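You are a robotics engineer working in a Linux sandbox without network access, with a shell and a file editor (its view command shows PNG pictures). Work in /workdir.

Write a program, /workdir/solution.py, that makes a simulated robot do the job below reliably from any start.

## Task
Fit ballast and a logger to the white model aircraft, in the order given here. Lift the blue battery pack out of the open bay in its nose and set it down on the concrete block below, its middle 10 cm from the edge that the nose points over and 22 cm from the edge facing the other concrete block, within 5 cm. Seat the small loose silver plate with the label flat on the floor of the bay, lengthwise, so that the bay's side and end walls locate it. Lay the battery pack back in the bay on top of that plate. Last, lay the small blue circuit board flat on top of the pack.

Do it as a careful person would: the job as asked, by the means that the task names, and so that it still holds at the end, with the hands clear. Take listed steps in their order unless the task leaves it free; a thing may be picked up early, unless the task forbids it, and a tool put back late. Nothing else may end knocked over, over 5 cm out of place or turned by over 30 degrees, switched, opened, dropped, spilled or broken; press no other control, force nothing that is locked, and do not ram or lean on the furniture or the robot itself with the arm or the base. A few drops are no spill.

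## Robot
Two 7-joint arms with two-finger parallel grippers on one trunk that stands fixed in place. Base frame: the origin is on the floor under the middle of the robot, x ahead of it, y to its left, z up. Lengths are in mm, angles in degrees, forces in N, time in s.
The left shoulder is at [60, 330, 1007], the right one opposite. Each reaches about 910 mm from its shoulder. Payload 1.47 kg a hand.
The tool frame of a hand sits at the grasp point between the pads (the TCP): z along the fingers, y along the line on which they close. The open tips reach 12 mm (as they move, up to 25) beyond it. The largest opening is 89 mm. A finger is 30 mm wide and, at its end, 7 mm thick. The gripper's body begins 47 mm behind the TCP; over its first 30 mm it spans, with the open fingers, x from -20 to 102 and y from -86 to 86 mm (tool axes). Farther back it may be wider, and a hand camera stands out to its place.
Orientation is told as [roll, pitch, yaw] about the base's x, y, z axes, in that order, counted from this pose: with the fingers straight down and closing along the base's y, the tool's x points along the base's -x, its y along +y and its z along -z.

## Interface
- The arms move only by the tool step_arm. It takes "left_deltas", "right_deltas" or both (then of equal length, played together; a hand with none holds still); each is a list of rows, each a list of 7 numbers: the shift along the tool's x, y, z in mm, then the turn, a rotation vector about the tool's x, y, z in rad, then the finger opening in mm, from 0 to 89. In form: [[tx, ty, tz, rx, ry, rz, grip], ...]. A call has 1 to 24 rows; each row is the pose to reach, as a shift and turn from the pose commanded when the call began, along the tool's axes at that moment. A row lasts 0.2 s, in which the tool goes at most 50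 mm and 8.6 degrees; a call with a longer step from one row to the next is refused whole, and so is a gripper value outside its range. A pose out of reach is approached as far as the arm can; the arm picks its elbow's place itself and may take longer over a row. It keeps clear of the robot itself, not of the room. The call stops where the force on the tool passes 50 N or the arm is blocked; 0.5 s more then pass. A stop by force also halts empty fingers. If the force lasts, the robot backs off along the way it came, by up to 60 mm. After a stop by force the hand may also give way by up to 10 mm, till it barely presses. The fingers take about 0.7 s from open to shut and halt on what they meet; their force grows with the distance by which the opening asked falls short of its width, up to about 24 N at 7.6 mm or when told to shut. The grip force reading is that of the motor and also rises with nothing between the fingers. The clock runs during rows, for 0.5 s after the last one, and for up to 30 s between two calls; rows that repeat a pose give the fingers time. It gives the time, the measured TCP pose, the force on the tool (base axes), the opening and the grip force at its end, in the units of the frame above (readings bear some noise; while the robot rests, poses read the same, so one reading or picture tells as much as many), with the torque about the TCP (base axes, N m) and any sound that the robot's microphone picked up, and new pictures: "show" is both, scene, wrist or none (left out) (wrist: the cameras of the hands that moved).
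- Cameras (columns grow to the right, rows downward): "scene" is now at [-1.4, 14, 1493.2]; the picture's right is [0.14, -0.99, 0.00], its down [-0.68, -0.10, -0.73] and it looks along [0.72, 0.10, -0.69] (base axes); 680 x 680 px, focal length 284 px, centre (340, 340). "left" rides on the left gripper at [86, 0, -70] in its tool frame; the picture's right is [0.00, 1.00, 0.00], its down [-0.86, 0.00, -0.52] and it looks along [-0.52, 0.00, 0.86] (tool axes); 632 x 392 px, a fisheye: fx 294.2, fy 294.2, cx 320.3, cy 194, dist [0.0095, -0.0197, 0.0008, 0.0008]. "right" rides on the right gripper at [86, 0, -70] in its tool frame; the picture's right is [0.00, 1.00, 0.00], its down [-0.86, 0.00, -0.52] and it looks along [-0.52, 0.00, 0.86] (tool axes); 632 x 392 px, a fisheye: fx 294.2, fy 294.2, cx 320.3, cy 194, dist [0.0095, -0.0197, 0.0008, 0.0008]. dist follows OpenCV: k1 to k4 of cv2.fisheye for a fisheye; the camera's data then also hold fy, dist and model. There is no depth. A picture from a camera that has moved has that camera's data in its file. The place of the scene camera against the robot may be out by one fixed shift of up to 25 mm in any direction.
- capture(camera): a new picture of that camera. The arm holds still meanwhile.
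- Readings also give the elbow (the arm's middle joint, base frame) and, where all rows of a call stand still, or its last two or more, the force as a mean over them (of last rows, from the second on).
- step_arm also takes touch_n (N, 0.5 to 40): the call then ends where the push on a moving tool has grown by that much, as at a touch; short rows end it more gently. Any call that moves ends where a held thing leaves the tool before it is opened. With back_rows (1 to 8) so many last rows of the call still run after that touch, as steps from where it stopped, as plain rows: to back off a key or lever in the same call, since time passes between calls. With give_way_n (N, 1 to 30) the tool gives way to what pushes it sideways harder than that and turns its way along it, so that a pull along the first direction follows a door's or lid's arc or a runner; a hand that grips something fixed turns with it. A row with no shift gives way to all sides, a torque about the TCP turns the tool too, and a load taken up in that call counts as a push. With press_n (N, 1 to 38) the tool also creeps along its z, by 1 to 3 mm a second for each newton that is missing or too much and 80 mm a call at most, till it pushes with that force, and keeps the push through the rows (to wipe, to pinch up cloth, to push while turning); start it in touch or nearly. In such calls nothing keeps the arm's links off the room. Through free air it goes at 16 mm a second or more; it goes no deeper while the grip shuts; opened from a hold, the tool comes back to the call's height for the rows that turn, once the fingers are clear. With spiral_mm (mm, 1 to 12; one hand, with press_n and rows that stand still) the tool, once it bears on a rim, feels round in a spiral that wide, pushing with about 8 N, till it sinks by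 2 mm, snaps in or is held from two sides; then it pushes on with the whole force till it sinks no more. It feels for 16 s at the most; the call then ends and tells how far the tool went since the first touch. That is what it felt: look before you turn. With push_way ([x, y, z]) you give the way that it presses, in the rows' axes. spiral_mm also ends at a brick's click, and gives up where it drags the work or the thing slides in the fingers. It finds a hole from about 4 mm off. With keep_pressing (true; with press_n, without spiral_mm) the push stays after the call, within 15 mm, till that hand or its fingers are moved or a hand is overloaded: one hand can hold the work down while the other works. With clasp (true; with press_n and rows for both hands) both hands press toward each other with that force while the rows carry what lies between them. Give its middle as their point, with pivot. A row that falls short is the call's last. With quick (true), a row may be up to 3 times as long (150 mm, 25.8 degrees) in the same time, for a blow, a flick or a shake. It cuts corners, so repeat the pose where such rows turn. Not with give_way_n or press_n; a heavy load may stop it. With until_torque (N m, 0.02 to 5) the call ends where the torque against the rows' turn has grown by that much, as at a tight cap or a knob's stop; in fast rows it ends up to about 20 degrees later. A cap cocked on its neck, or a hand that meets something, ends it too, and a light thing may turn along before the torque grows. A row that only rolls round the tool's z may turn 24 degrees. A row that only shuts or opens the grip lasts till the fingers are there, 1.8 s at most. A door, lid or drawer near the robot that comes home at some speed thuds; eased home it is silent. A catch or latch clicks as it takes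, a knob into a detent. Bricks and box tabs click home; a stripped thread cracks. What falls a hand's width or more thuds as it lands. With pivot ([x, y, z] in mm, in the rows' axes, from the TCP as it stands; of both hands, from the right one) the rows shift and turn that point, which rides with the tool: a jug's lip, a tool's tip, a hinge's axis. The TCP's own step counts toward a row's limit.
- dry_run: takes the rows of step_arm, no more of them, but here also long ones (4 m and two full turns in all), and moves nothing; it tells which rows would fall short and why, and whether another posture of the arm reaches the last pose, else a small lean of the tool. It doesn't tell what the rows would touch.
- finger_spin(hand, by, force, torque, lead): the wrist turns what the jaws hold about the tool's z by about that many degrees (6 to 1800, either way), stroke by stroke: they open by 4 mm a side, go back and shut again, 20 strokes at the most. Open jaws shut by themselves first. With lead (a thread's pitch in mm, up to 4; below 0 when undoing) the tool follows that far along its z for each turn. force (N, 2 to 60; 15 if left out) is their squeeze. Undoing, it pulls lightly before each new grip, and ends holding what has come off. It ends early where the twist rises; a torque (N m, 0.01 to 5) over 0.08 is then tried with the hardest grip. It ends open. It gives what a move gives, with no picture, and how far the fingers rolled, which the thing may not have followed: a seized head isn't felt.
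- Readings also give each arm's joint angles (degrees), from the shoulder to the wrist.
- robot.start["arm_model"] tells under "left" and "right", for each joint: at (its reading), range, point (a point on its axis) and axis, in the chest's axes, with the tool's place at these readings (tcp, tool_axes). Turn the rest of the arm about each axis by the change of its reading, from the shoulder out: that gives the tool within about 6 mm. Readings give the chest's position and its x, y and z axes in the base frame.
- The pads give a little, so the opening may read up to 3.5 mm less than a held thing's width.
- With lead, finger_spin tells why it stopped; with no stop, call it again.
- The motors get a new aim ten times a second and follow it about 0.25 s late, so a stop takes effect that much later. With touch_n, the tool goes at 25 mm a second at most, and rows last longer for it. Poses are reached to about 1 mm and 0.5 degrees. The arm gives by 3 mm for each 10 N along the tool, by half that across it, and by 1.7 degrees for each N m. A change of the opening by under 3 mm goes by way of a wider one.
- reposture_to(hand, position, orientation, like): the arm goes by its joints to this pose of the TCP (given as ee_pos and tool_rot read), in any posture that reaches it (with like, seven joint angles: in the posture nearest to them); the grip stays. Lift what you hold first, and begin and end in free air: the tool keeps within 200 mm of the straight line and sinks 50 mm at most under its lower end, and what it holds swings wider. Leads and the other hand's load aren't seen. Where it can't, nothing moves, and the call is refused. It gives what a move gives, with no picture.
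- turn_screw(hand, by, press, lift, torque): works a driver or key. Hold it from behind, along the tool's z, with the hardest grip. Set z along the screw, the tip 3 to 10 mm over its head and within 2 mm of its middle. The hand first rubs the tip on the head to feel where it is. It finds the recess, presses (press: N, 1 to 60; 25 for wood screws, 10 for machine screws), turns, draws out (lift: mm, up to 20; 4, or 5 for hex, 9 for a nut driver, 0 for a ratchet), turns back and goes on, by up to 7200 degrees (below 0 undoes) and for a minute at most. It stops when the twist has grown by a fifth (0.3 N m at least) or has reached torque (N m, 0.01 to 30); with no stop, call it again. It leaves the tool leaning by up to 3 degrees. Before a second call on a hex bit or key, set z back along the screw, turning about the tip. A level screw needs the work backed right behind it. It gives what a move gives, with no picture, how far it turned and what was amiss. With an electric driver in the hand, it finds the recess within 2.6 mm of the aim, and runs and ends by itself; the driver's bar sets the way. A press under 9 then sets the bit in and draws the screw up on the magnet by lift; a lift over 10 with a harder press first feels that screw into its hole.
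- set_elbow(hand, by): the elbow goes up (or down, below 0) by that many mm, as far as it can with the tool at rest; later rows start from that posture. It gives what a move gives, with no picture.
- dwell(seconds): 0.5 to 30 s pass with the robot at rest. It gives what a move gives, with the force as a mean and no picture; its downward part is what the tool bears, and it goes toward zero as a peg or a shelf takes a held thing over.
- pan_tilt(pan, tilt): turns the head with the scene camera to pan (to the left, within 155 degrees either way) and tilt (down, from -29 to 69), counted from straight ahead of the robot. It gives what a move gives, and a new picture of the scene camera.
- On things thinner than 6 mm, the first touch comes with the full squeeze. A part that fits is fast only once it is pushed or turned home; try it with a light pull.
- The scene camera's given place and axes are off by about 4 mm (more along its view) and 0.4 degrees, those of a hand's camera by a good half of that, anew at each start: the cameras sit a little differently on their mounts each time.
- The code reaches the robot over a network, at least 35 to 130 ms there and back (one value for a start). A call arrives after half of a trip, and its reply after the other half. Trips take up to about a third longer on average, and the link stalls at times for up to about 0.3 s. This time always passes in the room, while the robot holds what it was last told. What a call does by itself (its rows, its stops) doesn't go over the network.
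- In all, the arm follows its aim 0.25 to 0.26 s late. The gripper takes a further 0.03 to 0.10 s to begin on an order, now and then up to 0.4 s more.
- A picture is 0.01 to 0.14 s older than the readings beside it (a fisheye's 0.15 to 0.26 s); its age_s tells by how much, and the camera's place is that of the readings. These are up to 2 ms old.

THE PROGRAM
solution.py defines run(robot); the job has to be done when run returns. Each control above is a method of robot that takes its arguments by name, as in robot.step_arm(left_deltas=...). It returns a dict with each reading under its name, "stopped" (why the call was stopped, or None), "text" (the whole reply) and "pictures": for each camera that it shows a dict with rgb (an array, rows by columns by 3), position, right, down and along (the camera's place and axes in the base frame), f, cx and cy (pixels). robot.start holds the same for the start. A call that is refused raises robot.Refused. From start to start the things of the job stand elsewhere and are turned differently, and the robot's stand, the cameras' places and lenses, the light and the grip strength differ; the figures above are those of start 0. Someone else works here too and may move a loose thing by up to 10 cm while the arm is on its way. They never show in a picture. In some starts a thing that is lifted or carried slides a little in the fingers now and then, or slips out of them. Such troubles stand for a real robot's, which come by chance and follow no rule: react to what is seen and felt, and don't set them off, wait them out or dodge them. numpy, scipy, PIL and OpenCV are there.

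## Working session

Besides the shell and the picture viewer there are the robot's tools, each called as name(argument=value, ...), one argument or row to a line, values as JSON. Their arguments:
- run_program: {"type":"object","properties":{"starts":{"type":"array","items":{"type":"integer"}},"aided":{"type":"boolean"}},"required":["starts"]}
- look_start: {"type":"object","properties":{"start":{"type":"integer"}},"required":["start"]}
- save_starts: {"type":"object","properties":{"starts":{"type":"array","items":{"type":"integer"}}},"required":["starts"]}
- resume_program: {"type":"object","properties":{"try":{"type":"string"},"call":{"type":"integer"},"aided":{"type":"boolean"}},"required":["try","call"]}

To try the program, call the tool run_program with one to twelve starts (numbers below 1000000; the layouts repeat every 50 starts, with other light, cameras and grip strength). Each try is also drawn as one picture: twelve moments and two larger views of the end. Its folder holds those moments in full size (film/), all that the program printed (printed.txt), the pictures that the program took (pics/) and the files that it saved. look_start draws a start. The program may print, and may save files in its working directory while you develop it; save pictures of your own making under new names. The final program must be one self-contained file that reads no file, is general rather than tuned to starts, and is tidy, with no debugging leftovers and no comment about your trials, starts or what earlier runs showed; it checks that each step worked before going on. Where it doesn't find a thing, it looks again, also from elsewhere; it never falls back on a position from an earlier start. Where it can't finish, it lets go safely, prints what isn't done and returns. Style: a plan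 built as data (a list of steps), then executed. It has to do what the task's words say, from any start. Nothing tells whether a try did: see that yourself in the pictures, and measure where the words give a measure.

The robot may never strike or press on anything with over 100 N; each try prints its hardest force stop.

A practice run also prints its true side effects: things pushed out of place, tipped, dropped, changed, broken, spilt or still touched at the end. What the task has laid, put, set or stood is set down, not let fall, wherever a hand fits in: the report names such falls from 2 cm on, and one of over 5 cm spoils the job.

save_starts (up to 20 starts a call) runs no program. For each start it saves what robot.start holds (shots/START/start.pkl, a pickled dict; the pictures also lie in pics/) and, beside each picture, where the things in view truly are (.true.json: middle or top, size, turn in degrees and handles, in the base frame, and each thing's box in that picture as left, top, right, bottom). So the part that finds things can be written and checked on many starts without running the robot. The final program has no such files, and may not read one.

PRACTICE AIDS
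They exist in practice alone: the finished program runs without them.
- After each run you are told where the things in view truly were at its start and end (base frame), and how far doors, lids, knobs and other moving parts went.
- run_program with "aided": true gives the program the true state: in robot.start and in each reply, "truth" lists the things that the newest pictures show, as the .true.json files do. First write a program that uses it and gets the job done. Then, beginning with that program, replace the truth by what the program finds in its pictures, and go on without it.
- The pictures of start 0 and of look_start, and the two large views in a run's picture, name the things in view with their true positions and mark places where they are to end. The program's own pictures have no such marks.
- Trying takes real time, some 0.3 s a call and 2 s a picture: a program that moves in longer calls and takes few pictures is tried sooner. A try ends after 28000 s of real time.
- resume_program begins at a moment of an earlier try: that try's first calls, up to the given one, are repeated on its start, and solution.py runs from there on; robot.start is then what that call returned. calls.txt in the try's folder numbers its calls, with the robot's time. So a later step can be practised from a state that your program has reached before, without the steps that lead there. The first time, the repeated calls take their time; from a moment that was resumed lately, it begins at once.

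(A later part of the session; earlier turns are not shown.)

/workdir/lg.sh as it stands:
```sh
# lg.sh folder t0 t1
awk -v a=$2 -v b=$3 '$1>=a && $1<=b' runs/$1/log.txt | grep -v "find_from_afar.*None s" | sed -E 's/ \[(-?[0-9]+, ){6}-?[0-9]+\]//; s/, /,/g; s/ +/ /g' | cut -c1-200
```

run_program(
  starts=[2,3,4,5,7,8,9,10,12,15,20,25],
  aided=true,
)

```text
start 2: the program ran to its end; ended at 79 s after 39 calls; force stops 0; side effects: flight pack on the floor; flight pack was dropped, not set down; picture: runs/009_start2/film.png
truly, at the start (base frame, mm): battery pack middle [593.0, 145.0, 1005.0], turned -124.0 degrees; concrete block top top [537.0, 57.0, 550.0], turned -135.0 degrees; shim middle [482.0, 23.0, 552.0], turned 167.0 degrees; aircraft battery bay top [593.0, 145.0, 994.0], turned -124.0 degrees; circuit board middle [528.0, -39.0, 554.0], turned 139.0 degrees; aircraft propeller middle [474.0, 234.0, 976.0], turned to -0.0 degrees (shut 0.0, open 360.0); right wing middle [563.0, -325.0, 979.0], turned to 0.0 degrees (shut -5.0, open 5.0)
truly, at the end (base frame, mm): battery pack middle [226.0, 119.0, 11.0], turned -133.0 degrees; concrete block top top [537.0, 57.0, 550.0], turned -135.0 degrees; shim middle [482.0, 23.0, 552.0], turned 167.0 degrees; aircraft battery bay top [593.0, 145.0, 995.0], turned -124.0 degrees; circuit board middle [528.0, -39.0, 554.0], turned 139.0 degrees; aircraft propeller middle [474.0, 234.0, 976.0], turned to -0.0 degrees (shut 0.0, open 360.0); right aileron middle [455.0, -622.0, 966.0], turned to -0.0 degrees (shut -20.0, open 20.0); right wing middle [563.0, -325.0, 979.0], turned to 0.0 degrees (shut -5.0, open 5.0)
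truly, parts that move: aircraft propeller turns from 0 (shut) to 360 (open) degrees: -0 at the start, -0 to -0 on the way, -0 at the end; right wing turns from -5 (shut) to 5 (open) degrees: 0 at the start, 0 to 0 on the way, 0 at the end; right aileron turns from -20 (shut) to 20 (open) degrees: -0 at the start, -0 to -0 on the way, -0 at the end; model aircraft slides from -6 (shut) to 6 (open) mm: -0 at the start, -0.1 to -0 on the way, 0 at the end; blue cooling blower speed dial turns from 0 (shut) to 100 (open) degrees: 0 at the start, 0 to 0 on the way, 0 at the end
40.5 Setback: the load slipped out of the fingers
74.2 Cannot go on: the battery pack is nowhere in sight
79.0 Not done: set the battery pack down on the block; seat the plate on the floor of the bay; lay the battery pack on the plate; lay the circuit board on the pack; get the hand clear

start 3: the program ran to its end; ended at 198 s after 102 calls; force stops 0; side effects: none; picture: runs/009_start3/film.png
truly, at the start (base frame, mm): battery pack middle [593.0, 74.0, 1005.0], turned -124.0 degrees; concrete block top top [537.0, -14.0, 550.0], turned -135.0 degrees; shim middle [464.0, -40.0, 552.0], turned -160.0 degrees; aircraft battery bay top [593.0, 74.0, 994.0], turned -124.0 degrees; circuit board middle [510.0, -119.0, 554.0], turned 81.0 degrees; aircraft propeller middle [474.0, 163.0, 976.0], turned to -0.0 degrees (shut 0.0, open 360.0)
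truly, at the end (base frame, mm): battery pack middle [593.0, 74.0, 1009.0], turned -124.0 degrees; concrete block top top [537.0, -14.0, 550.0], turned -135.0 degrees; aircraft battery bay top [593.0, 74.0, 994.0], turned -124.0 degrees; circuit board middle [591.0, 77.0, 1025.0], turned 146.0 degrees; aircraft propeller middle [474.0, 163.0, 976.0], turned to -0.0 degrees (shut 0.0, open 360.0); right wing middle [563.0, -395.0, 979.0], turned to 0.0 degrees (shut -5.0, open 5.0)
truly, parts that move: aircraft propeller turns from 0 (shut) to 360 (open) degrees: -0 at the start, -0 to -0 on the way, -0 at the end; right wing turns from -5 (shut) to 5 (open) degrees: 0 at the start, 0 to 0 on the way, 0 at the end; model aircraft slides from -6 (shut) to 6 (open) mm: -0 at the start, -0.2 to -0 on the way, -0.1 at the end; blue cooling blower speed dial turns from 0 (shut) to 100 (open) degrees: 0 at the start, 0 to 0 on the way, 0 at the end

start 4: the program ran to its end; ended at 196 s after 103 calls; force stops 0; side effects: none; picture: runs/009_start4/film.png
truly, at the start (base frame, mm): battery pack middle [628.0, 109.0, 1005.0], turned -124.0 degrees; concrete block top top [573.0, 21.0, 550.0], turned -135.0 degrees; shim middle [506.0, -9.0, 552.0], turned 159.0 degrees; aircraft battery bay top [628.0, 109.0, 994.0], turned -124.0 degrees; circuit board middle [566.0, -77.0, 554.0], turned 70.0 degrees; aircraft propeller middle [509.0, 198.0, 976.0], turned to -0.0 degrees (shut 0.0, open 360.0)
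truly, at the end (base frame, mm): battery pack middle [628.0, 111.0, 1009.0], turned -124.0 degrees; concrete block top top [573.0, 21.0, 550.0], turned -135.0 degrees; aircraft battery bay top [628.0, 109.0, 994.0], turned -124.0 degrees; circuit board middle [625.0, 110.0, 1025.0], turned -34.0 degrees; aircraft propeller middle [509.0, 198.0, 976.0], turned to -0.0 degrees (shut 0.0, open 360.0); right wing middle [599.0, -360.0, 979.0], turned to 0.0 degrees (shut -5.0, open 5.0); right aileron middle [490.0, -657.0, 966.0], turned to -0.1 degrees (shut -20.0, open 20.0)
truly, parts that move: aircraft propeller turns from 0 (shut) to 360 (open) degrees: -0 at the start, -0 to -0 on the way, -0 at the end; right wing turns from -5 (shut) to 5 (open) degrees: 0 at the start, 0 to 0 on the way, 0 at the end; right aileron turns from -20 (shut) to 20 (open) degrees: -0 at the start, -0.1 to -0 on the way, -0.1 at the end; model aircraft slides from -6 (shut) to 6 (open) mm: -0 at the start, -0.1 to -0 on the way, -0.1 at the end; blue cooling blower speed dial turns from 0 (shut) to 100 (open) degrees: 0 at the start, 0 to 0 on the way, 0 at the end

start 5: the program ran to its end; ended at 211 s after 112 calls; force stops 0; side effects: none; picture: runs/009_start5/film.png
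truly, at the start (base frame, mm): battery pack middle [628.0, 109.0, 1005.0], turned -124.0 degrees; concrete block top top [573.0, 21.0, 550.0], turned -135.0 degrees; shim middle [460.0, -4.0, 552.0], turned -10.0 degrees; aircraft battery bay top [628.0, 109.0, 994.0], turned -124.0 degrees; circuit board middle [571.0, -78.0, 554.0], turned -146.0 degrees; aircraft propeller middle [509.0, 198.0, 976.0], turned to -0.0 degrees (shut 0.0, open 360.0)
truly, at the end (base frame, mm): battery pack middle [627.0, 110.0, 1009.0], turned -124.0 degrees; concrete block top top [573.0, 21.0, 550.0], turned -135.0 degrees; aircraft battery bay top [628.0, 109.0, 994.0], turned -124.0 degrees; circuit board middle [626.0, 111.0, 1025.0], turned 145.0 degrees; aircraft propeller middle [509.0, 198.0, 976.0], turned to -0.0 degrees (shut 0.0, open 360.0); right wing middle [599.0, -360.0, 979.0], turned to 0.0 degrees (shut -5.0, open 5.0); right aileron middle [490.0, -657.0, 966.0], turned to -0.1 degrees (shut -20.0, open 20.0)
truly, parts that move: aircraft propeller turns from 0 (shut) to 360 (open) degrees: -0 at the start, -0 to -0 on the way, -0 at the end; right wing turns from -5 (shut) to 5 (open) degrees: 0 at the start, 0 to 0 on the way, 0 at the end; right aileron turns from -20 (shut) to 20 (open) degrees: -0 at the start, -0.1 to -0 on the way, -0.1 at the end; model aircraft slides from -6 (shut) to 6 (open) mm: -0 at the start, -0.2 to -0 on the way, -0.1 at the end; blue cooling blower speed dial turns from 0 (shut) to 100 (open) degrees: 0 at the start, 0 to 0 on the way, 0 at the end
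70.1 Setback: the fingers missed the plate

start 7: the program ran to its end; ended at 110 s after 60 calls; force stops 0; side effects: none; picture: runs/009_start7/film.png
truly, at the start (base frame, mm): battery pack middle [593.0, 74.0, 1005.0], turned -124.0 degrees; concrete block top top [537.0, -14.0, 550.0], turned -135.0 degrees; shim middle [427.0, -45.0, 552.0], turned -39.0 degrees; aircraft battery bay top [593.0, 74.0, 994.0], turned -124.0 degrees; circuit board middle [547.0, -72.0, 554.0], turned 47.0 degrees; aircraft propeller middle [474.0, 163.0, 976.0], turned to -0.0 degrees (shut 0.0, open 360.0); right wing middle [563.0, -396.0, 979.0], turned to 0.0 degrees (shut -5.0, open 5.0)
truly, at the end (base frame, mm): battery pack middle [584.0, 34.0, 561.0], turned -139.0 degrees; concrete block top top [537.0, -14.0, 550.0], turned -135.0 degrees; shim middle [575.0, 39.0, 574.0], turned -128.0 degrees; aircraft battery bay top [593.0, 74.0, 995.0], turned -124.0 degrees; circuit board middle [547.0, -72.0, 554.0], turned 47.0 degrees; aircraft propeller middle [474.0, 163.0, 976.0], turned to -0.0 degrees (shut 0.0, open 360.0); right wing middle [563.0, -396.0, 979.0], turned to 0.0 degrees (shut -5.0, open 5.0); right aileron middle [454.0, -693.0, 966.0], turned to -0.0 degrees (shut -20.0, open 20.0)
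truly, parts that move: aircraft propeller turns from 0 (shut) to 360 (open) degrees: -0 at the start, -0 to -0 on the way, -0 at the end; right wing turns from -5 (shut) to 5 (open) degrees: 0 at the start, 0 to 0 on the way, 0 at the end; right aileron turns from -20 (shut) to 20 (open) degrees: -0 at the start, -0 to -0 on the way, -0 at the end; model aircraft slides from -6 (shut) to 6 (open) mm: -0 at the start, -0.2 to -0 on the way, 0 at the end; blue cooling blower speed dial turns from 0 (shut) to 100 (open) degrees: 0 at the start, 0 to 0 on the way, 0 at the end
73.4 Setback: the load slipped out of the fingers
80.0 Setback: there is no way to grip the plate
84.7 Setback: there is no way to grip the plate
87.6 Setback: there is no way to grip the plate
90.5 Setback: there is no way to grip the plate
93.6 Setback: there is no way to grip the plate
96.6 Setback: there is no way to grip the plate
99.6 Setback: there is no way to grip the plate
102.6 Setback: there is no way to grip the plate
105.5 Setback: there is no way to grip the plate
109.9 Not done: seat the plate on the floor of the bay; lay the battery pack on the plate; lay the circuit board on the pack; get the hand clear

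start 8: the program ran to its end; ended at 192 s after 102 calls; force stops 0; side effects: none; picture: runs/009_start8/film.png
truly, at the start (base frame, mm): battery pack middle [628.0, 109.0, 1005.0], turned -124.0 degrees; concrete block top top [573.0, 21.0, 550.0], turned -135.0 degrees; shim middle [524.0, -6.0, 552.0], turned 161.0 degrees; aircraft battery bay top [628.0, 109.0, 994.0], turned -124.0 degrees; circuit board middle [576.0, -70.0, 554.0], turned 45.0 degrees; aircraft propeller middle [509.0, 198.0, 976.0], turned to -0.0 degrees (shut 0.0, open 360.0); right wing middle [599.0, -360.0, 979.0], turned to 0.0 degrees (shut -5.0, open 5.0)
truly, at the end (base frame, mm): battery pack middle [628.0, 111.0, 1009.0], turned -124.0 degrees; concrete block top top [573.0, 21.0, 550.0], turned -135.0 degrees; shim middle [636.0, 106.0, 996.0], turned 145.0 degrees; aircraft battery bay top [628.0, 109.0, 994.0], turned -124.0 degrees; circuit board middle [627.0, 113.0, 1025.0], turned -35.0 degrees; aircraft propeller middle [509.0, 198.0, 976.0], turned to -0.0 degrees (shut 0.0, open 360.0); right wing middle [599.0, -360.0, 979.0], turned to 0.0 degrees (shut -5.0, open 5.0); right aileron middle [490.0, -657.0, 966.0], turned to -0.1 degrees (shut -20.0, open 20.0)
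truly, parts that move: aircraft propeller turns from 0 (shut) to 360 (open) degrees: -0 at the start, -0 to -0 on the way, -0 at the end; right wing turns from -5 (shut) to 5 (open) degrees: 0 at the start, 0 to 0 on the way, 0 at the end; right aileron turns from -20 (shut) to 20 (open) degrees: -0 at the start, -0.1 to -0 on the way, -0.1 at the end; model aircraft slides from -6 (shut) to 6 (open) mm: -0 at the start, -0.2 to -0 on the way, -0.1 at the end; blue cooling blower speed dial turns from 0 (shut) to 100 (open) degrees: 0 at the start, 0 to 0 on the way, 0 at the end

start 9: the program ran to its end; ended at 191 s after 102 calls; force stops 0; side effects: none; picture: runs/009_start9/film.png
truly, at the start (base frame, mm): battery pack middle [628.0, 109.0, 1005.0], turned -124.0 degrees; concrete block top top [573.0, 21.0, 550.0], turned -135.0 degrees; shim middle [473.0, -28.0, 552.0], turned -58.0 degrees; aircraft battery bay top [628.0, 109.0, 994.0], turned -124.0 degrees; circuit board middle [520.0, 25.0, 554.0], turned 40.0 degrees; aircraft propeller middle [509.0, 198.0, 976.0], turned to -0.0 degrees (shut 0.0, open 360.0); right wing middle [599.0, -360.0, 979.0], turned to 0.0 degrees (shut -5.0, open 5.0)
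truly, at the end (base frame, mm): battery pack middle [627.0, 110.0, 1009.0], turned -125.0 degrees; concrete block top top [573.0, 21.0, 550.0], turned -135.0 degrees; shim middle [632.0, 108.0, 996.0], turned -34.0 degrees; aircraft battery bay top [628.0, 109.0, 994.0], turned -124.0 degrees; circuit board middle [625.0, 111.0, 1025.0], turned -35.0 degrees; aircraft propeller middle [509.0, 198.0, 976.0], turned to -0.0 degrees (shut 0.0, open 360.0); right wing middle [599.0, -360.0, 979.0], turned to 0.0 degrees (shut -5.0, open 5.0); right aileron middle [490.0, -657.0, 966.0], turned to -0.1 degrees (shut -20.0, open 20.0)
truly, parts that move: aircraft propeller turns from 0 (shut) to 360 (open) degrees: -0 at the start, -0 to -0 on the way, -0 at the end; right wing turns from -5 (shut) to 5 (open) degrees: 0 at the start, 0 to 0 on the way, 0 at the end; right aileron turns from -20 (shut) to 20 (open) degrees: -0 at the start, -0.1 to -0 on the way, -0.1 at the end; model aircraft slides from -6 (shut) to 6 (open) mm: -0 at the start, -0.2 to -0 on the way, -0.1 at the end; blue cooling blower speed dial turns from 0 (shut) to 100 (open) degrees: 0 at the start, 0 to 0 on the way, 0 at the end

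start 10: the program ran to its end; ended at 201 s after 102 calls; force stops 0; side effects: none; picture: runs/009_start10/film.png
truly, at the start (base frame, mm): battery pack middle [663.0, 74.0, 1005.0], turned -124.0 degrees; concrete block top top [608.0, -14.0, 550.0], turned -135.0 degrees; shim middle [556.0, -102.0, 552.0], turned -41.0 degrees; aircraft battery bay top [663.0, 74.0, 994.0], turned -124.0 degrees; circuit board middle [642.0, -78.0, 554.0], turned 39.0 degrees; aircraft propeller middle [544.0, 163.0, 976.0], turned to -0.0 degrees (shut 0.0, open 360.0)
truly, at the end (base frame, mm): battery pack middle [662.0, 74.0, 1009.0], turned -125.0 degrees; concrete block top top [608.0, -14.0, 550.0], turned -135.0 degrees; aircraft battery bay top [663.0, 74.0, 994.0], turned -124.0 degrees; circuit board middle [661.0, 74.0, 1025.0], turned 145.0 degrees; aircraft propeller middle [544.0, 163.0, 976.0], turned to -0.0 degrees (shut 0.0, open 360.0); right wing middle [634.0, -395.0, 979.0], turned to 0.0 degrees (shut -5.0, open 5.0)
truly, parts that move: aircraft propeller turns from 0 (shut) to 360 (open) degrees: -0 at the start, -0 to -0 on the way, -0 at the end; model aircraft slides from -6 (shut) to 6 (open) mm: -0 at the start, -0.2 to -0 on the way, -0.1 at the end; right wing turns from -5 (shut) to 5 (open) degrees: 0 at the start, 0 to 0 on the way, 0 at the end; blue cooling blower speed dial turns from 0 (shut) to 100 (open) degrees: 0 at the start, 0 to 0 on the way, 0 at the end

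start 12: the program ran to its end; ended at 188 s after 100 calls; force stops 0; side effects: none; picture: runs/009_start12/film.png
truly, at the start (base frame, mm): battery pack middle [699.0, 109.0, 1005.0], turned -124.0 degrees; concrete block top top [643.0, 21.0, 550.0], turned -135.0 degrees; shim middle [577.0, -15.0, 552.0], turned -28.0 degrees; aircraft battery bay top [699.0, 109.0, 994.0], turned -124.0 degrees; circuit board middle [653.0, -42.0, 554.0], turned 93.0 degrees; aircraft propeller middle [580.0, 198.0, 976.0], turned to -0.0 degrees (shut 0.0, open 360.0)
truly, at the end (base frame, mm): battery pack middle [698.0, 109.0, 1009.0], turned -124.0 degrees; concrete block top top [643.0, 21.0, 550.0], turned -135.0 degrees; aircraft battery bay top [699.0, 109.0, 994.0], turned -124.0 degrees; circuit board middle [697.0, 110.0, 1025.0], turned 146.0 degrees; aircraft propeller middle [580.0, 198.0, 976.0], turned to -0.0 degrees (shut 0.0, open 360.0); right wing middle [669.0, -360.0, 979.0], turned to 0.0 degrees (shut -5.0, open 5.0)
truly, parts that move: aircraft propeller turns from 0 (shut) to 360 (open) degrees: -0 at the start, -0 to -0 on the way, -0 at the end; model aircraft slides from -6 (shut) to 6 (open) mm: -0 at the start, -0.2 to -0 on the way, -0.1 at the end; right wing turns from -5 (shut) to 5 (open) degrees: 0 at the start, 0 to 0 on the way, 0 at the end; blue cooling blower speed dial turns from 0 (shut) to 100 (open) degrees: 0 at the start, 0 to 0 on the way, 0 at the end

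start 15: the program ran to its end; ended at 218 s after 113 calls; force stops 0; side effects: none; picture: runs/009_start15/film.png
truly, at the start (base frame, mm): battery pack middle [628.0, 39.0, 1005.0], turned -124.0 degrees; concrete block top top [573.0, -49.0, 550.0], turned -135.0 degrees; shim middle [590.0, 63.0, 552.0], turned 51.0 degrees; aircraft battery bay top [628.0, 39.0, 994.0], turned -124.0 degrees; circuit board middle [594.0, -100.0, 554.0], turned -143.0 degrees; aircraft propeller middle [509.0, 127.0, 976.0], turned to -0.0 degrees (shut 0.0, open 360.0)
truly, at the end (base frame, mm): battery pack middle [627.0, 39.0, 1009.0], turned -124.0 degrees; concrete block top top [573.0, -49.0, 550.0], turned -135.0 degrees; aircraft battery bay top [628.0, 39.0, 994.0], turned -124.0 degrees; circuit board middle [626.0, 40.0, 1025.0], turned 145.0 degrees; aircraft propeller middle [509.0, 127.0, 976.0], turned to -0.0 degrees (shut 0.0, open 360.0); right wing middle [599.0, -431.0, 979.0], turned to 0.0 degrees (shut -5.0, open 5.0)
truly, parts that move: aircraft propeller turns from 0 (shut) to 360 (open) degrees: -0 at the start, -0 to -0 on the way, -0 at the end; right wing turns from -5 (shut) to 5 (open) degrees: 0 at the start, 0 to 0 on the way, 0 at the end; model aircraft slides from -6 (shut) to 6 (open) mm: -0 at the start, -0.2 to -0 on the way, -0.1 at the end; blue cooling blower speed dial turns from 0 (shut) to 100 (open) degrees: 0 at the start, 0 to 0 on the way, 0 at the end
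73.7 Setback: the fingers missed the plate

start 20: the program ran to its end; ended at 188 s after 101 calls; force stops 0; side effects: none; picture: runs/009_start20/film.png
truly, at the start (base frame, mm): battery pack middle [663.0, 74.0, 1005.0], turned -124.0 degrees; concrete block top top [608.0, -14.0, 550.0], turned -135.0 degrees; shim middle [520.0, -8.0, 552.0], turned 25.0 degrees; aircraft battery bay top [663.0, 74.0, 994.0], turned -124.0 degrees; circuit board middle [568.0, -46.0, 554.0], turned 100.0 degrees; aircraft propeller middle [544.0, 163.0, 976.0], turned to -0.0 degrees (shut 0.0, open 360.0); right wing middle [634.0, -395.0, 979.0], turned to 0.0 degrees (shut -5.0, open 5.0)
truly, at the end (base frame, mm): battery pack middle [663.0, 74.0, 1009.0], turned -124.0 degrees; concrete block top top [608.0, -14.0, 550.0], turned -135.0 degrees; aircraft battery bay top [663.0, 74.0, 994.0], turned -124.0 degrees; circuit board middle [661.0, 74.0, 1025.0], turned 145.0 degrees; aircraft propeller middle [544.0, 163.0, 976.0], turned to -0.0 degrees (shut 0.0, open 360.0); right wing middle [634.0, -395.0, 979.0], turned to 0.0 degrees (shut -5.0, open 5.0)
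truly, parts that move: aircraft propeller turns from 0 (shut) to 360 (open) degrees: -0 at the start, -0 to -0 on the way, -0 at the end; right wing turns from -5 (shut) to 5 (open) degrees: 0 at the start, 0 to 0 on the way, 0 at the end; model aircraft slides from -6 (shut) to 6 (open) mm: -0 at the start, -0.2 to -0 on the way, -0.1 at the end; blue cooling blower speed dial turns from 0 (shut) to 100 (open) degrees: 0 at the start, 0 to 0 on the way, 0 at the end

start 25: the program ran to its end; ended at 194 s after 102 calls; force stops 0; side effects: none; picture: runs/009_start25/film.png
truly, at the start (base frame, mm): battery pack middle [663.0, 74.0, 1005.0], turned -124.0 degrees; concrete block top top [608.0, -14.0, 550.0], turned -135.0 degrees; shim middle [561.0, -114.0, 552.0], turned -64.0 degrees; aircraft battery bay top [663.0, 74.0, 994.0], turned -124.0 degrees; circuit board middle [588.0, -51.0, 554.0], turned -28.0 degrees; aircraft propeller middle [544.0, 163.0, 976.0], turned to -0.0 degrees (shut 0.0, open 360.0); right wing middle [634.0, -396.0, 979.0], turned to 0.0 degrees (shut -5.0, open 5.0)
truly, at the end (base frame, mm): battery pack middle [663.0, 76.0, 1009.0], turned -124.0 degrees; concrete block top top [608.0, -14.0, 550.0], turned -135.0 degrees; aircraft battery bay top [663.0, 74.0, 994.0], turned -124.0 degrees; circuit board middle [662.0, 77.0, 1025.0], turned -34.0 degrees; aircraft propeller middle [544.0, 163.0, 976.0], turned to -0.0 degrees (shut 0.0, open 360.0); right wing middle [634.0, -396.0, 979.0], turned to 0.0 degrees (shut -5.0, open 5.0)
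truly, parts that move: aircraft propeller turns from 0 (shut) to 360 (open) degrees: -0 at the start, -0 to -0 on the way, -0 at the end; right wing turns from -5 (shut) to 5 (open) degrees: 0 at the start, 0 to 0 on the way, 0 at the end; model aircraft slides from -6 (shut) to 6 (open) mm: -0 at the start, -0.2 to -0 on the way, -0.1 at the end; blue cooling blower speed dial turns from 0 (shut) to 100 (open) degrees: 0 at the start, 0 to 0 on the way, 0 at the end
```

```bash
cd /workdir; sh lg.sh 009_start2 28 46; echo; sh lg.sh 009_start7 60 85; cat runs/009_start2/calls.txt | sed -n 18,24p | cut -c1-300; grep -c ok v/m.txt; grep FAIL v/m.txt | cut -c1-250
```

```text
 28.7 . 15 l [592.2,145.5,1057.3] [0.3,-0.1,145.8] w 36.0 0.1 F [0.4,-0.5,-0.4] 
 29.7 . 16 l [592.2,145.6,1057.4] [0.3,0.0,145.8] w 36.0 0.0 F [0.1,0.3,-0.3] PIC 
 29.7 find hover15 v 6 battery pack [592.7,144.7,1004.5,0.2,0.7,145.8] s 0.87 m 1.0 true [593.0,145.0,1005.0] -124.0 0 ERR [-0.3 -0.3 -0.5]
 30.8 . 17 l [592.9,144.6,1046.7] [0.0,0.0,145.8] w 36.0 0.0 F [-0.6,-0.5,0.2] 
 34.6 . 18 l [592.9,143.8,1026.7] [0.0,0.0,145.8] w 36.0 0.2 F [0.0,0.1,0.5] T stopped in row 16 (left hand): touch
 34.6 feel pick_up [592.8,144.6,1026.2,180.0,0.0,-34.2] err 0.5 xy [0.1,-0.8]
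 35.4 . 19 l [593.0,143.8,1026.7] [0.0,0.0,145.8] w 36.0 0.1 F [-0.2,-1.2,0.8] 
 36.6 . 20 l [593.9,144.5,1027.4] [0.0,0.0,145.8] w 30.0 28.1 F [0.1,0.1,2.6] 
 38.0 . 21 l [593.3,144.9,1057.2] [0.0,0.0,145.8] w 30.0 28.0 F [0.6,-0.1,-0.9] 
 40.5 . 22 l [452.8,22.2,963.4] [-0.1,-0.4,143.9] w 0.0 21.2 F [-0.1,0.0,-4.0] stopped in row 10 (left hand): the held thing left the tool heard: thud,thud,thud
 40.5 ## Setback: the load slipped out of the fingers
 42.7 . 23 l [453.1,22.6,1059.8] [-0.3,-0.2,143.8] w 0.0 21.5 F [-0.3,-0.2,-0.7] 
 44.5 . 24 l [573.1,158.0,1068.2] [0.1,14.9,145.9] w 88.9 0.1 F [-0.2,-0.6,-0.1] 
 45.4 . 25 l [572.9,157.6,1068.0] [0.0,14.9,145.9] w 88.9 0.0 F [0.5,-0.6,-0.8] PIC 
 45.4 find locate15 v 7 battery pack None s 0.16 m None true [226.0,119.0,11.0] -133.0 0
 45.4 find locate70 v 7 battery pack None s 0.48 m None true [226.0,119.0,11.0] -133.0 0

 60.6 . 33 l [425.3,-45.8,615.1] [0.0,0.2,141.6] w 43.5 0.0 F [0.2,0.2,-0.3] 
 61.6 . 34 l [425.3,-45.8,615.0] [0.0,0.2,141.6] w 43.5 0.1 F [-0.4,-1.1,0.2] PIC 
 61.6 find hover15 v 10 plate [426.4,-44.6,549.8,0.0,0.1,-38.5] s 0.92 m 0.97 true [427.0,-45.0,552.0] -39.0 0 ERR [-0.6 0.4 -2.2]
 63.2 . 35 l [426.3,-44.4,584.3] [0.0,0.0,141.6] w 43.5 0.0 F [-0.8,0.3,0.6] 
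 65.7 . 36 l [426.9,-45.2,573.7] [0.0,0.0,141.6] w 43.5 0.1 F [-0.3,-0.4,0.2] T stopped in row 9 (left hand): touch
 65.7 feel pick_up [426.4,-44.6,574.6,180.0,0.0,-38.5] err -0.9 xy [0.5,-0.6]
 66.5 . 37 l [426.2,-43.5,573.6] [0.0,0.0,141.1] w 43.5 0.2 F [0.2,-0.5,-0.7] 
 67.9 . 38 l [426.8,-43.4,574.8] [0.1,0.1,141.1] w 29.7 24.8 F [1.1,-0.4,2.9] 
 69.3 . 39 l [425.1,-45.0,616.5] [0.0,0.1,141.1] w 29.7 24.4 F [-0.6,-0.7,-0.7] 
 73.4 . 40 l [583.7,34.2,613.8] [0.1,0.1,40.7] w 0.0 18.0 F [-0.6,0.2,-0.4] stopped in row 16 (left hand): the held thing left the tool
 73.4 ## Setback: the load slipped out of the fingers
 77.9 . 41 l [455.6,-47.4,740.7] [0.2,25.1,146.0] w 88.9 0.1 F [0.2,-1.3,-0.5] 
 79.0 . 42 l [455.7,-47.5,741.1] [0.1,25.1,145.9] w 88.9 0.0 F [0.5,0.4,0.7] 
 80.0 . 43 l [455.5,-47.5,740.7] [0.2,25.1,145.9] w 88.9 0.0 F [0.2,-0.2,0.1] PIC 
 80.0 find locate15 v 11 battery pack [583.0,35.1,559.0,0.0,-0.0,131.3] s 0.71 m 0.71 true [584.0,34.0,561.0] -139.0 0 ERR [-1. 1.1 -2. ]
 80.0 find locate15 v 11 circuit board [547.4,-71.7,551.5,-0.0,-0.0,-133.1] s 0.87 m 1.0 true [547.0,-72.0,554.0] 47.0 0 ERR [ 0.4 0.3 -2.5]
 80.0 find locate15 v 11 plate None s 0.48 m None true [575.0,39.0,574.0] -128.0 0
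 80.0 find locate230 v 11 plate [575.1,40.6,570.8,-0.0,0.1,-127.6] s 0.93 m 0.92 true [575.0,39.0,574.0] -128.0 0 ERR [ 0.1 1.6 -3.2]
 80.0 ## Setback: there is no way to grip the plate
 83.7 . 44 l [453.1,-49.6,739.5] [-0.2,24.7,145.3] w 88.9 0.1 F [0.4,0.3,0.1] 
 84.7 . 45 l [453.0,-49.7,739.5] [-0.2,24.7,145.3] w 88.9 0.0 F [0.1,0.6,0.5] PIC 
 84.7 find locate15 v 12 battery pack [583.3,35.2,559.1,0.0,-0.0,131.3] s 0.71 m 0.69 true [584.0,34.0,561.0] -139.0 0 ERR [-0.7 1.2 -1.9]
 84.7 find locate15 v 12 circuit board [547.7,-71.6,551.4,-0.0,0.0,-133.1] s 0.87 m 1.0 true [547.0,-72.0,554.0] 47.0 0 ERR [ 0.7 0.4 -2.6]
 84.7 find locate15 v 12 plate [575.1,40.3,571.2,0.0,0.1,-127.5] s 0.97 m 0.95 true [575.0,39.0,574.0] -128.0 0 ERR [ 0.1 1.3 -2.8]
 84.7 ## Setback: there is no way to grip the plate
18 34.6 s step_arm
19 35.4 s step_arm
20 36.6 s step_arm
21 38.0 s step_arm
22 40.5 s step_arm
23 42.7 s step_arm
24 44.5 s step_arm
357
FAIL 4 1 [628, 109] j4 58 cl 23 cpu 0.3 ba(0,0,0,3)>PARKIN pl(0,0,0,7)>ACROSS pl(90,0,0,7)>BAY_FL shove[ -99. -128.] ba(0,0,0,7)>ON_PLA [Setback: there is no way to grip the battery pack] [Not done: lay the battery pack on the plate; lay t]
FAIL 12 5 [699, 109] j4 49 cl 10 cpu 2.0 ba(0,10,0,3)>PARKIN pl(0,0,0,7)>ACROSS pl(90,5,0,7)>BAY_FL ba(0,10,0,7)>ON_PLA shove[-252. -124.] ci(0,10,0,7)>ON_PAC [Setback: there is no way to grip the circuit board] [Not done: lay the circuit board on th
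FAIL 12 8 [699, 109] j4 49 cl 10 cpu 2.1 ba(0,10,0,3)>PARKIN pl(0,0,0,7)>ACROSS pl(90,5,0,7)>BAY_FL ba(0,10,0,7)>ON_PLA shove[-244. -128.] ci(0,10,0,7)>ON_PAC [Setback: there is no way to grip the circuit board] [Not done: lay the circuit board on th
```

```bash
cd /workdir; for f in runs/00[6-9]*/log.txt; do grep -B3 -H "slipped out" $f | grep " \. " | sed -E 's/ \[(-?[0-9]+, ){6}-?[0-9]+\]//; s/, /,/g; s/ +/ /g; s/runs.//; s/.log.txt//' | cut -c1-190; done
```

```text
007_start1- 88.2 . 61 l [535.6,31.8,575.2] [0.2,-0.2,82.5] w 30.2 25.8 F [-0.2,-0.5,0.5] 
007_start1- 89.7 . 62 l [535.7,33.9,623.3] [0.2,-0.2,82.5] w 30.2 25.6 F [-0.2,-0.1,0.0] 
007_start1- 92.1 . 63 l [525.7,23.1,623.5] [0.0,0.3,131.8] w 0.0 18.5 F [-0.1,-0.5,-0.4] stopped in row 10 (left hand): the held thing left the tool
007_start1- 112.0 . 76 l [531.4,29.2,625.3] [-0.2,0.1,104.4] w 30.0 25.9 F [-0.6,0.1,-0.6] 
007_start1- 113.8 . 77 l [524.6,21.5,625.7] [-0.1,0.0,145.2] w 30.0 26.6 F [-0.2,0.3,-0.1] 
007_start1- 116.0 . 78 l [521.4,22.2,862.2] [-0.1,1.1,145.8] w 0.0 20.7 F [-0.2,0.4,3.7] stopped in row 9 (left hand): the held thing left the tool heard: thud,thud
007_start16- 29.7 . 22 l [553.0,112.1,1031.7] [-0.2,9.7,145.4] w 44.1 0.0 F [0.5,0.1,0.9] T 
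007_start16- 30.9 . 23 l [553.0,112.1,1031.7] [-0.2,9.7,145.4] w 29.9 27.4 F [-0.6,-0.5,0.3] 
007_start16- 32.2 . 24 l [552.8,112.7,1070.8] [-0.3,9.7,145.4] w 0.0 16.9 F [0.6,0.2,0.1] 
007_start16- 90.8 . 63 l [416.1,-36.0,624.9] [0.5,-0.1,126.6] w 29.9 27.3 F [0.1,0.1,-0.4] 
007_start16- 92.0 . 64 l [418.4,-12.2,625.9] [0.4,0.0,145.5] w 29.9 27.6 F [0.3,0.8,-1.3] 
007_start16- 94.2 . 65 l [421.3,-13.6,861.6] [0.2,0.6,145.8] w 0.0 23.0 F [0.1,-0.8,0.1] stopped in row 9 (left hand): the held thing left the tool heard: thud
007_start20- 82.4 . 54 l [509.9,-11.7,576.0] [0.0,4.8,-155.6] w 44.0 0.0 F [-0.5,0.0,0.6] 
007_start20- 83.6 . 55 l [510.3,-12.3,577.6] [-0.1,4.9,-155.3] w 29.9 23.3 F [-0.5,-0.3,2.7] 
007_start20- 85.8 . 56 l [509.7,-12.3,625.1] [-0.1,5.0,-155.3] w 0.2 19.3 F [-0.1,-0.3,-0.6] stopped in row 5 (left hand): the held thing left the tool
007_start20- 156.6 . 102 l [659.6,75.7,1070.0] [-0.1,4.9,145.7] w 30.2 23.9 F [0.5,-0.7,-0.3] PIC 
007_start20- 158.1 . 103 l [659.9,75.4,1042.3] [0.1,5.6,145.8] w 0.0 19.3 F [0.1,-0.2,0.4] stopped in row 4 (left hand): the held thing left the tool
007_start22- 131.6 . 84 l [489.0,-14.3,624.1] [0.2,0.1,145.4] w 29.9 27.8 F [1.3,-0.4,-0.7] 
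007_start22- 134.8 . 85 l [491.6,-15.9,1070.5] [0.1,-0.1,145.2] w 29.9 27.8 F [0.5,0.4,0.1] 
007_start22- 137.1 . 86 l [591.8,133.2,1068.6] [0.3,0.0,145.2] w 0.1 20.0 F [0.1,-0.1,0.4] stopped in row 6 (left hand): the held thing left the tool
007_start25- 98.0 . 65 l [659.2,76.3,1071.0] [0.0,5.3,145.5] w 30.1 27.8 F [-0.3,0.3,-0.9] PIC 
007_start25- 98.9 . 66 l [659.3,76.2,1071.5] [0.0,5.3,145.5] w 0.0 22.0 F [-0.2,-0.1,-0.4] stopped in row 1 (left hand): the held thing left the tool heard: thud
007_start6- 115.7 . 85 l [520.9,137.5,1084.1] [0.2,0.0,145.3] w 29.7 28.4 F [-0.1,-0.1,0.8] PIC 
007_start6- 117.0 . 86 l [520.7,137.3,1069.7] [0.2,0.0,145.3] w 0.3 18.9 F [-0.5,-0.7,-0.5] stopped in row 1 (left hand): the held thing left the tool
008_start1- 36.3 . 20 l [664.3,143.3,1027.2] [0.0,0.0,145.7] w 29.9 26.4 F [-0.4,-0.4,2.7] 
008_start1- 37.7 . 21 l [663.4,144.6,1059.3] [-0.1,0.0,145.7] w 16.0 3.2 F [0.8,-0.1,-0.9] 
008_start1- 38.7 . 22 l [635.4,113.2,1059.3] [0.0,0.1,145.1] w 0.2 21.5 F [-0.4,-1.8,0.3] stopped in row 3 (left hand): the held thing left the tool
008_start1- 86.0 . 53 l [536.4,31.3,573.7] [0.1,0.1,82.7] w 44.5 0.1 F [0.2,-0.3,-0.2] 
008_start1- 87.3 . 54 l [536.7,31.3,574.9] [0.1,0.1,82.7] w 30.3 26.4 F [0.3,0.7,2.6] 
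008_start1- 88.7 . 55 l [536.2,31.1,616.1] [0.1,0.1,82.7] w 0.0 20.1 F [-0.4,-1.1,-0.5] 
008_start16- 92.5 . 54 l [545.9,67.9,585.1] [0.1,0.2,130.8] w 60.0 28.0 F [-0.3,0.1,0.2] 
008_start16- 93.7 . 55 l [545.5,68.0,615.6] [0.1,0.2,130.8] w 60.0 28.1 F [0.0,0.2,-0.4] 
008_start16- 96.2 . 56 l [420.9,-14.4,763.9] [-1.0,4.0,155.4] w 0.0 22.9 F [-0.1,-0.6,2.7] stopped in row 10 (left hand): the held thing left the tool
008_start22- 37.1 . 19 l [628.1,109.4,1027.0] [0.1,0.2,145.9] w 35.6 1.0 F [1.1,0.4,1.1] 
008_start22- 38.3 . 20 l [627.9,107.6,1027.1] [0.0,0.0,145.3] w 30.2 28.0 F [-0.3,-0.4,3.2] 
008_start22- 39.8 . 21 l [627.7,109.2,1058.7] [0.0,0.1,145.4] w 0.0 23.0 F [0.0,0.3,-0.5] 
008_start6- 133.7 . 72 l [542.1,63.3,577.6] [0.2,15.1,-139.4] w 83.9 0.0 F [-0.2,-0.5,0.1] 
008_start6- 135.4 . 73 l [542.1,63.5,577.7] [0.1,15.0,-139.3] w 70.2 27.4 F [-0.1,0.1,-0.4] 
008_start6- 137.4 . 74 l [541.5,63.3,616.1] [0.2,15.1,-139.3] w 0.0 21.8 F [0.9,-0.2,-0.1] stopped in row 4 (left hand): the held thing left the tool
009_start2- 36.6 . 20 l [593.9,144.5,1027.4] [0.0,0.0,145.8] w 30.0 28.1 F [0.1,0.1,2.6] 
009_start2- 38.0 . 21 l [593.3,144.9,1057.2] [0.0,0.0,145.8] w 30.0 28.0 F [0.6,-0.1,-0.9] 
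009_start2- 40.5 . 22 l [452.8,22.2,963.4] [-0.1,-0.4,143.9] w 0.0 21.2 F [-0.1,0.0,-4.0] stopped in row 10 (left hand): the held thing left the tool heard: thud,thud,thud
009_start7- 67.9 . 38 l [426.8,-43.4,574.8] [0.1,0.1,141.1] w 29.7 24.8 F [1.1,-0.4,2.9] 
009_start7- 69.3 . 39 l [425.1,-45.0,616.5] [0.0,0.1,141.1] w 29.7 24.4 F [-0.6,-0.7,-0.7] 
009_start7- 73.4 . 40 l [583.7,34.2,613.8] [0.1,0.1,40.7] w 0.0 18.0 F [-0.6,0.2,-0.4] stopped in row 16 (left hand): the held thing left the tool
```

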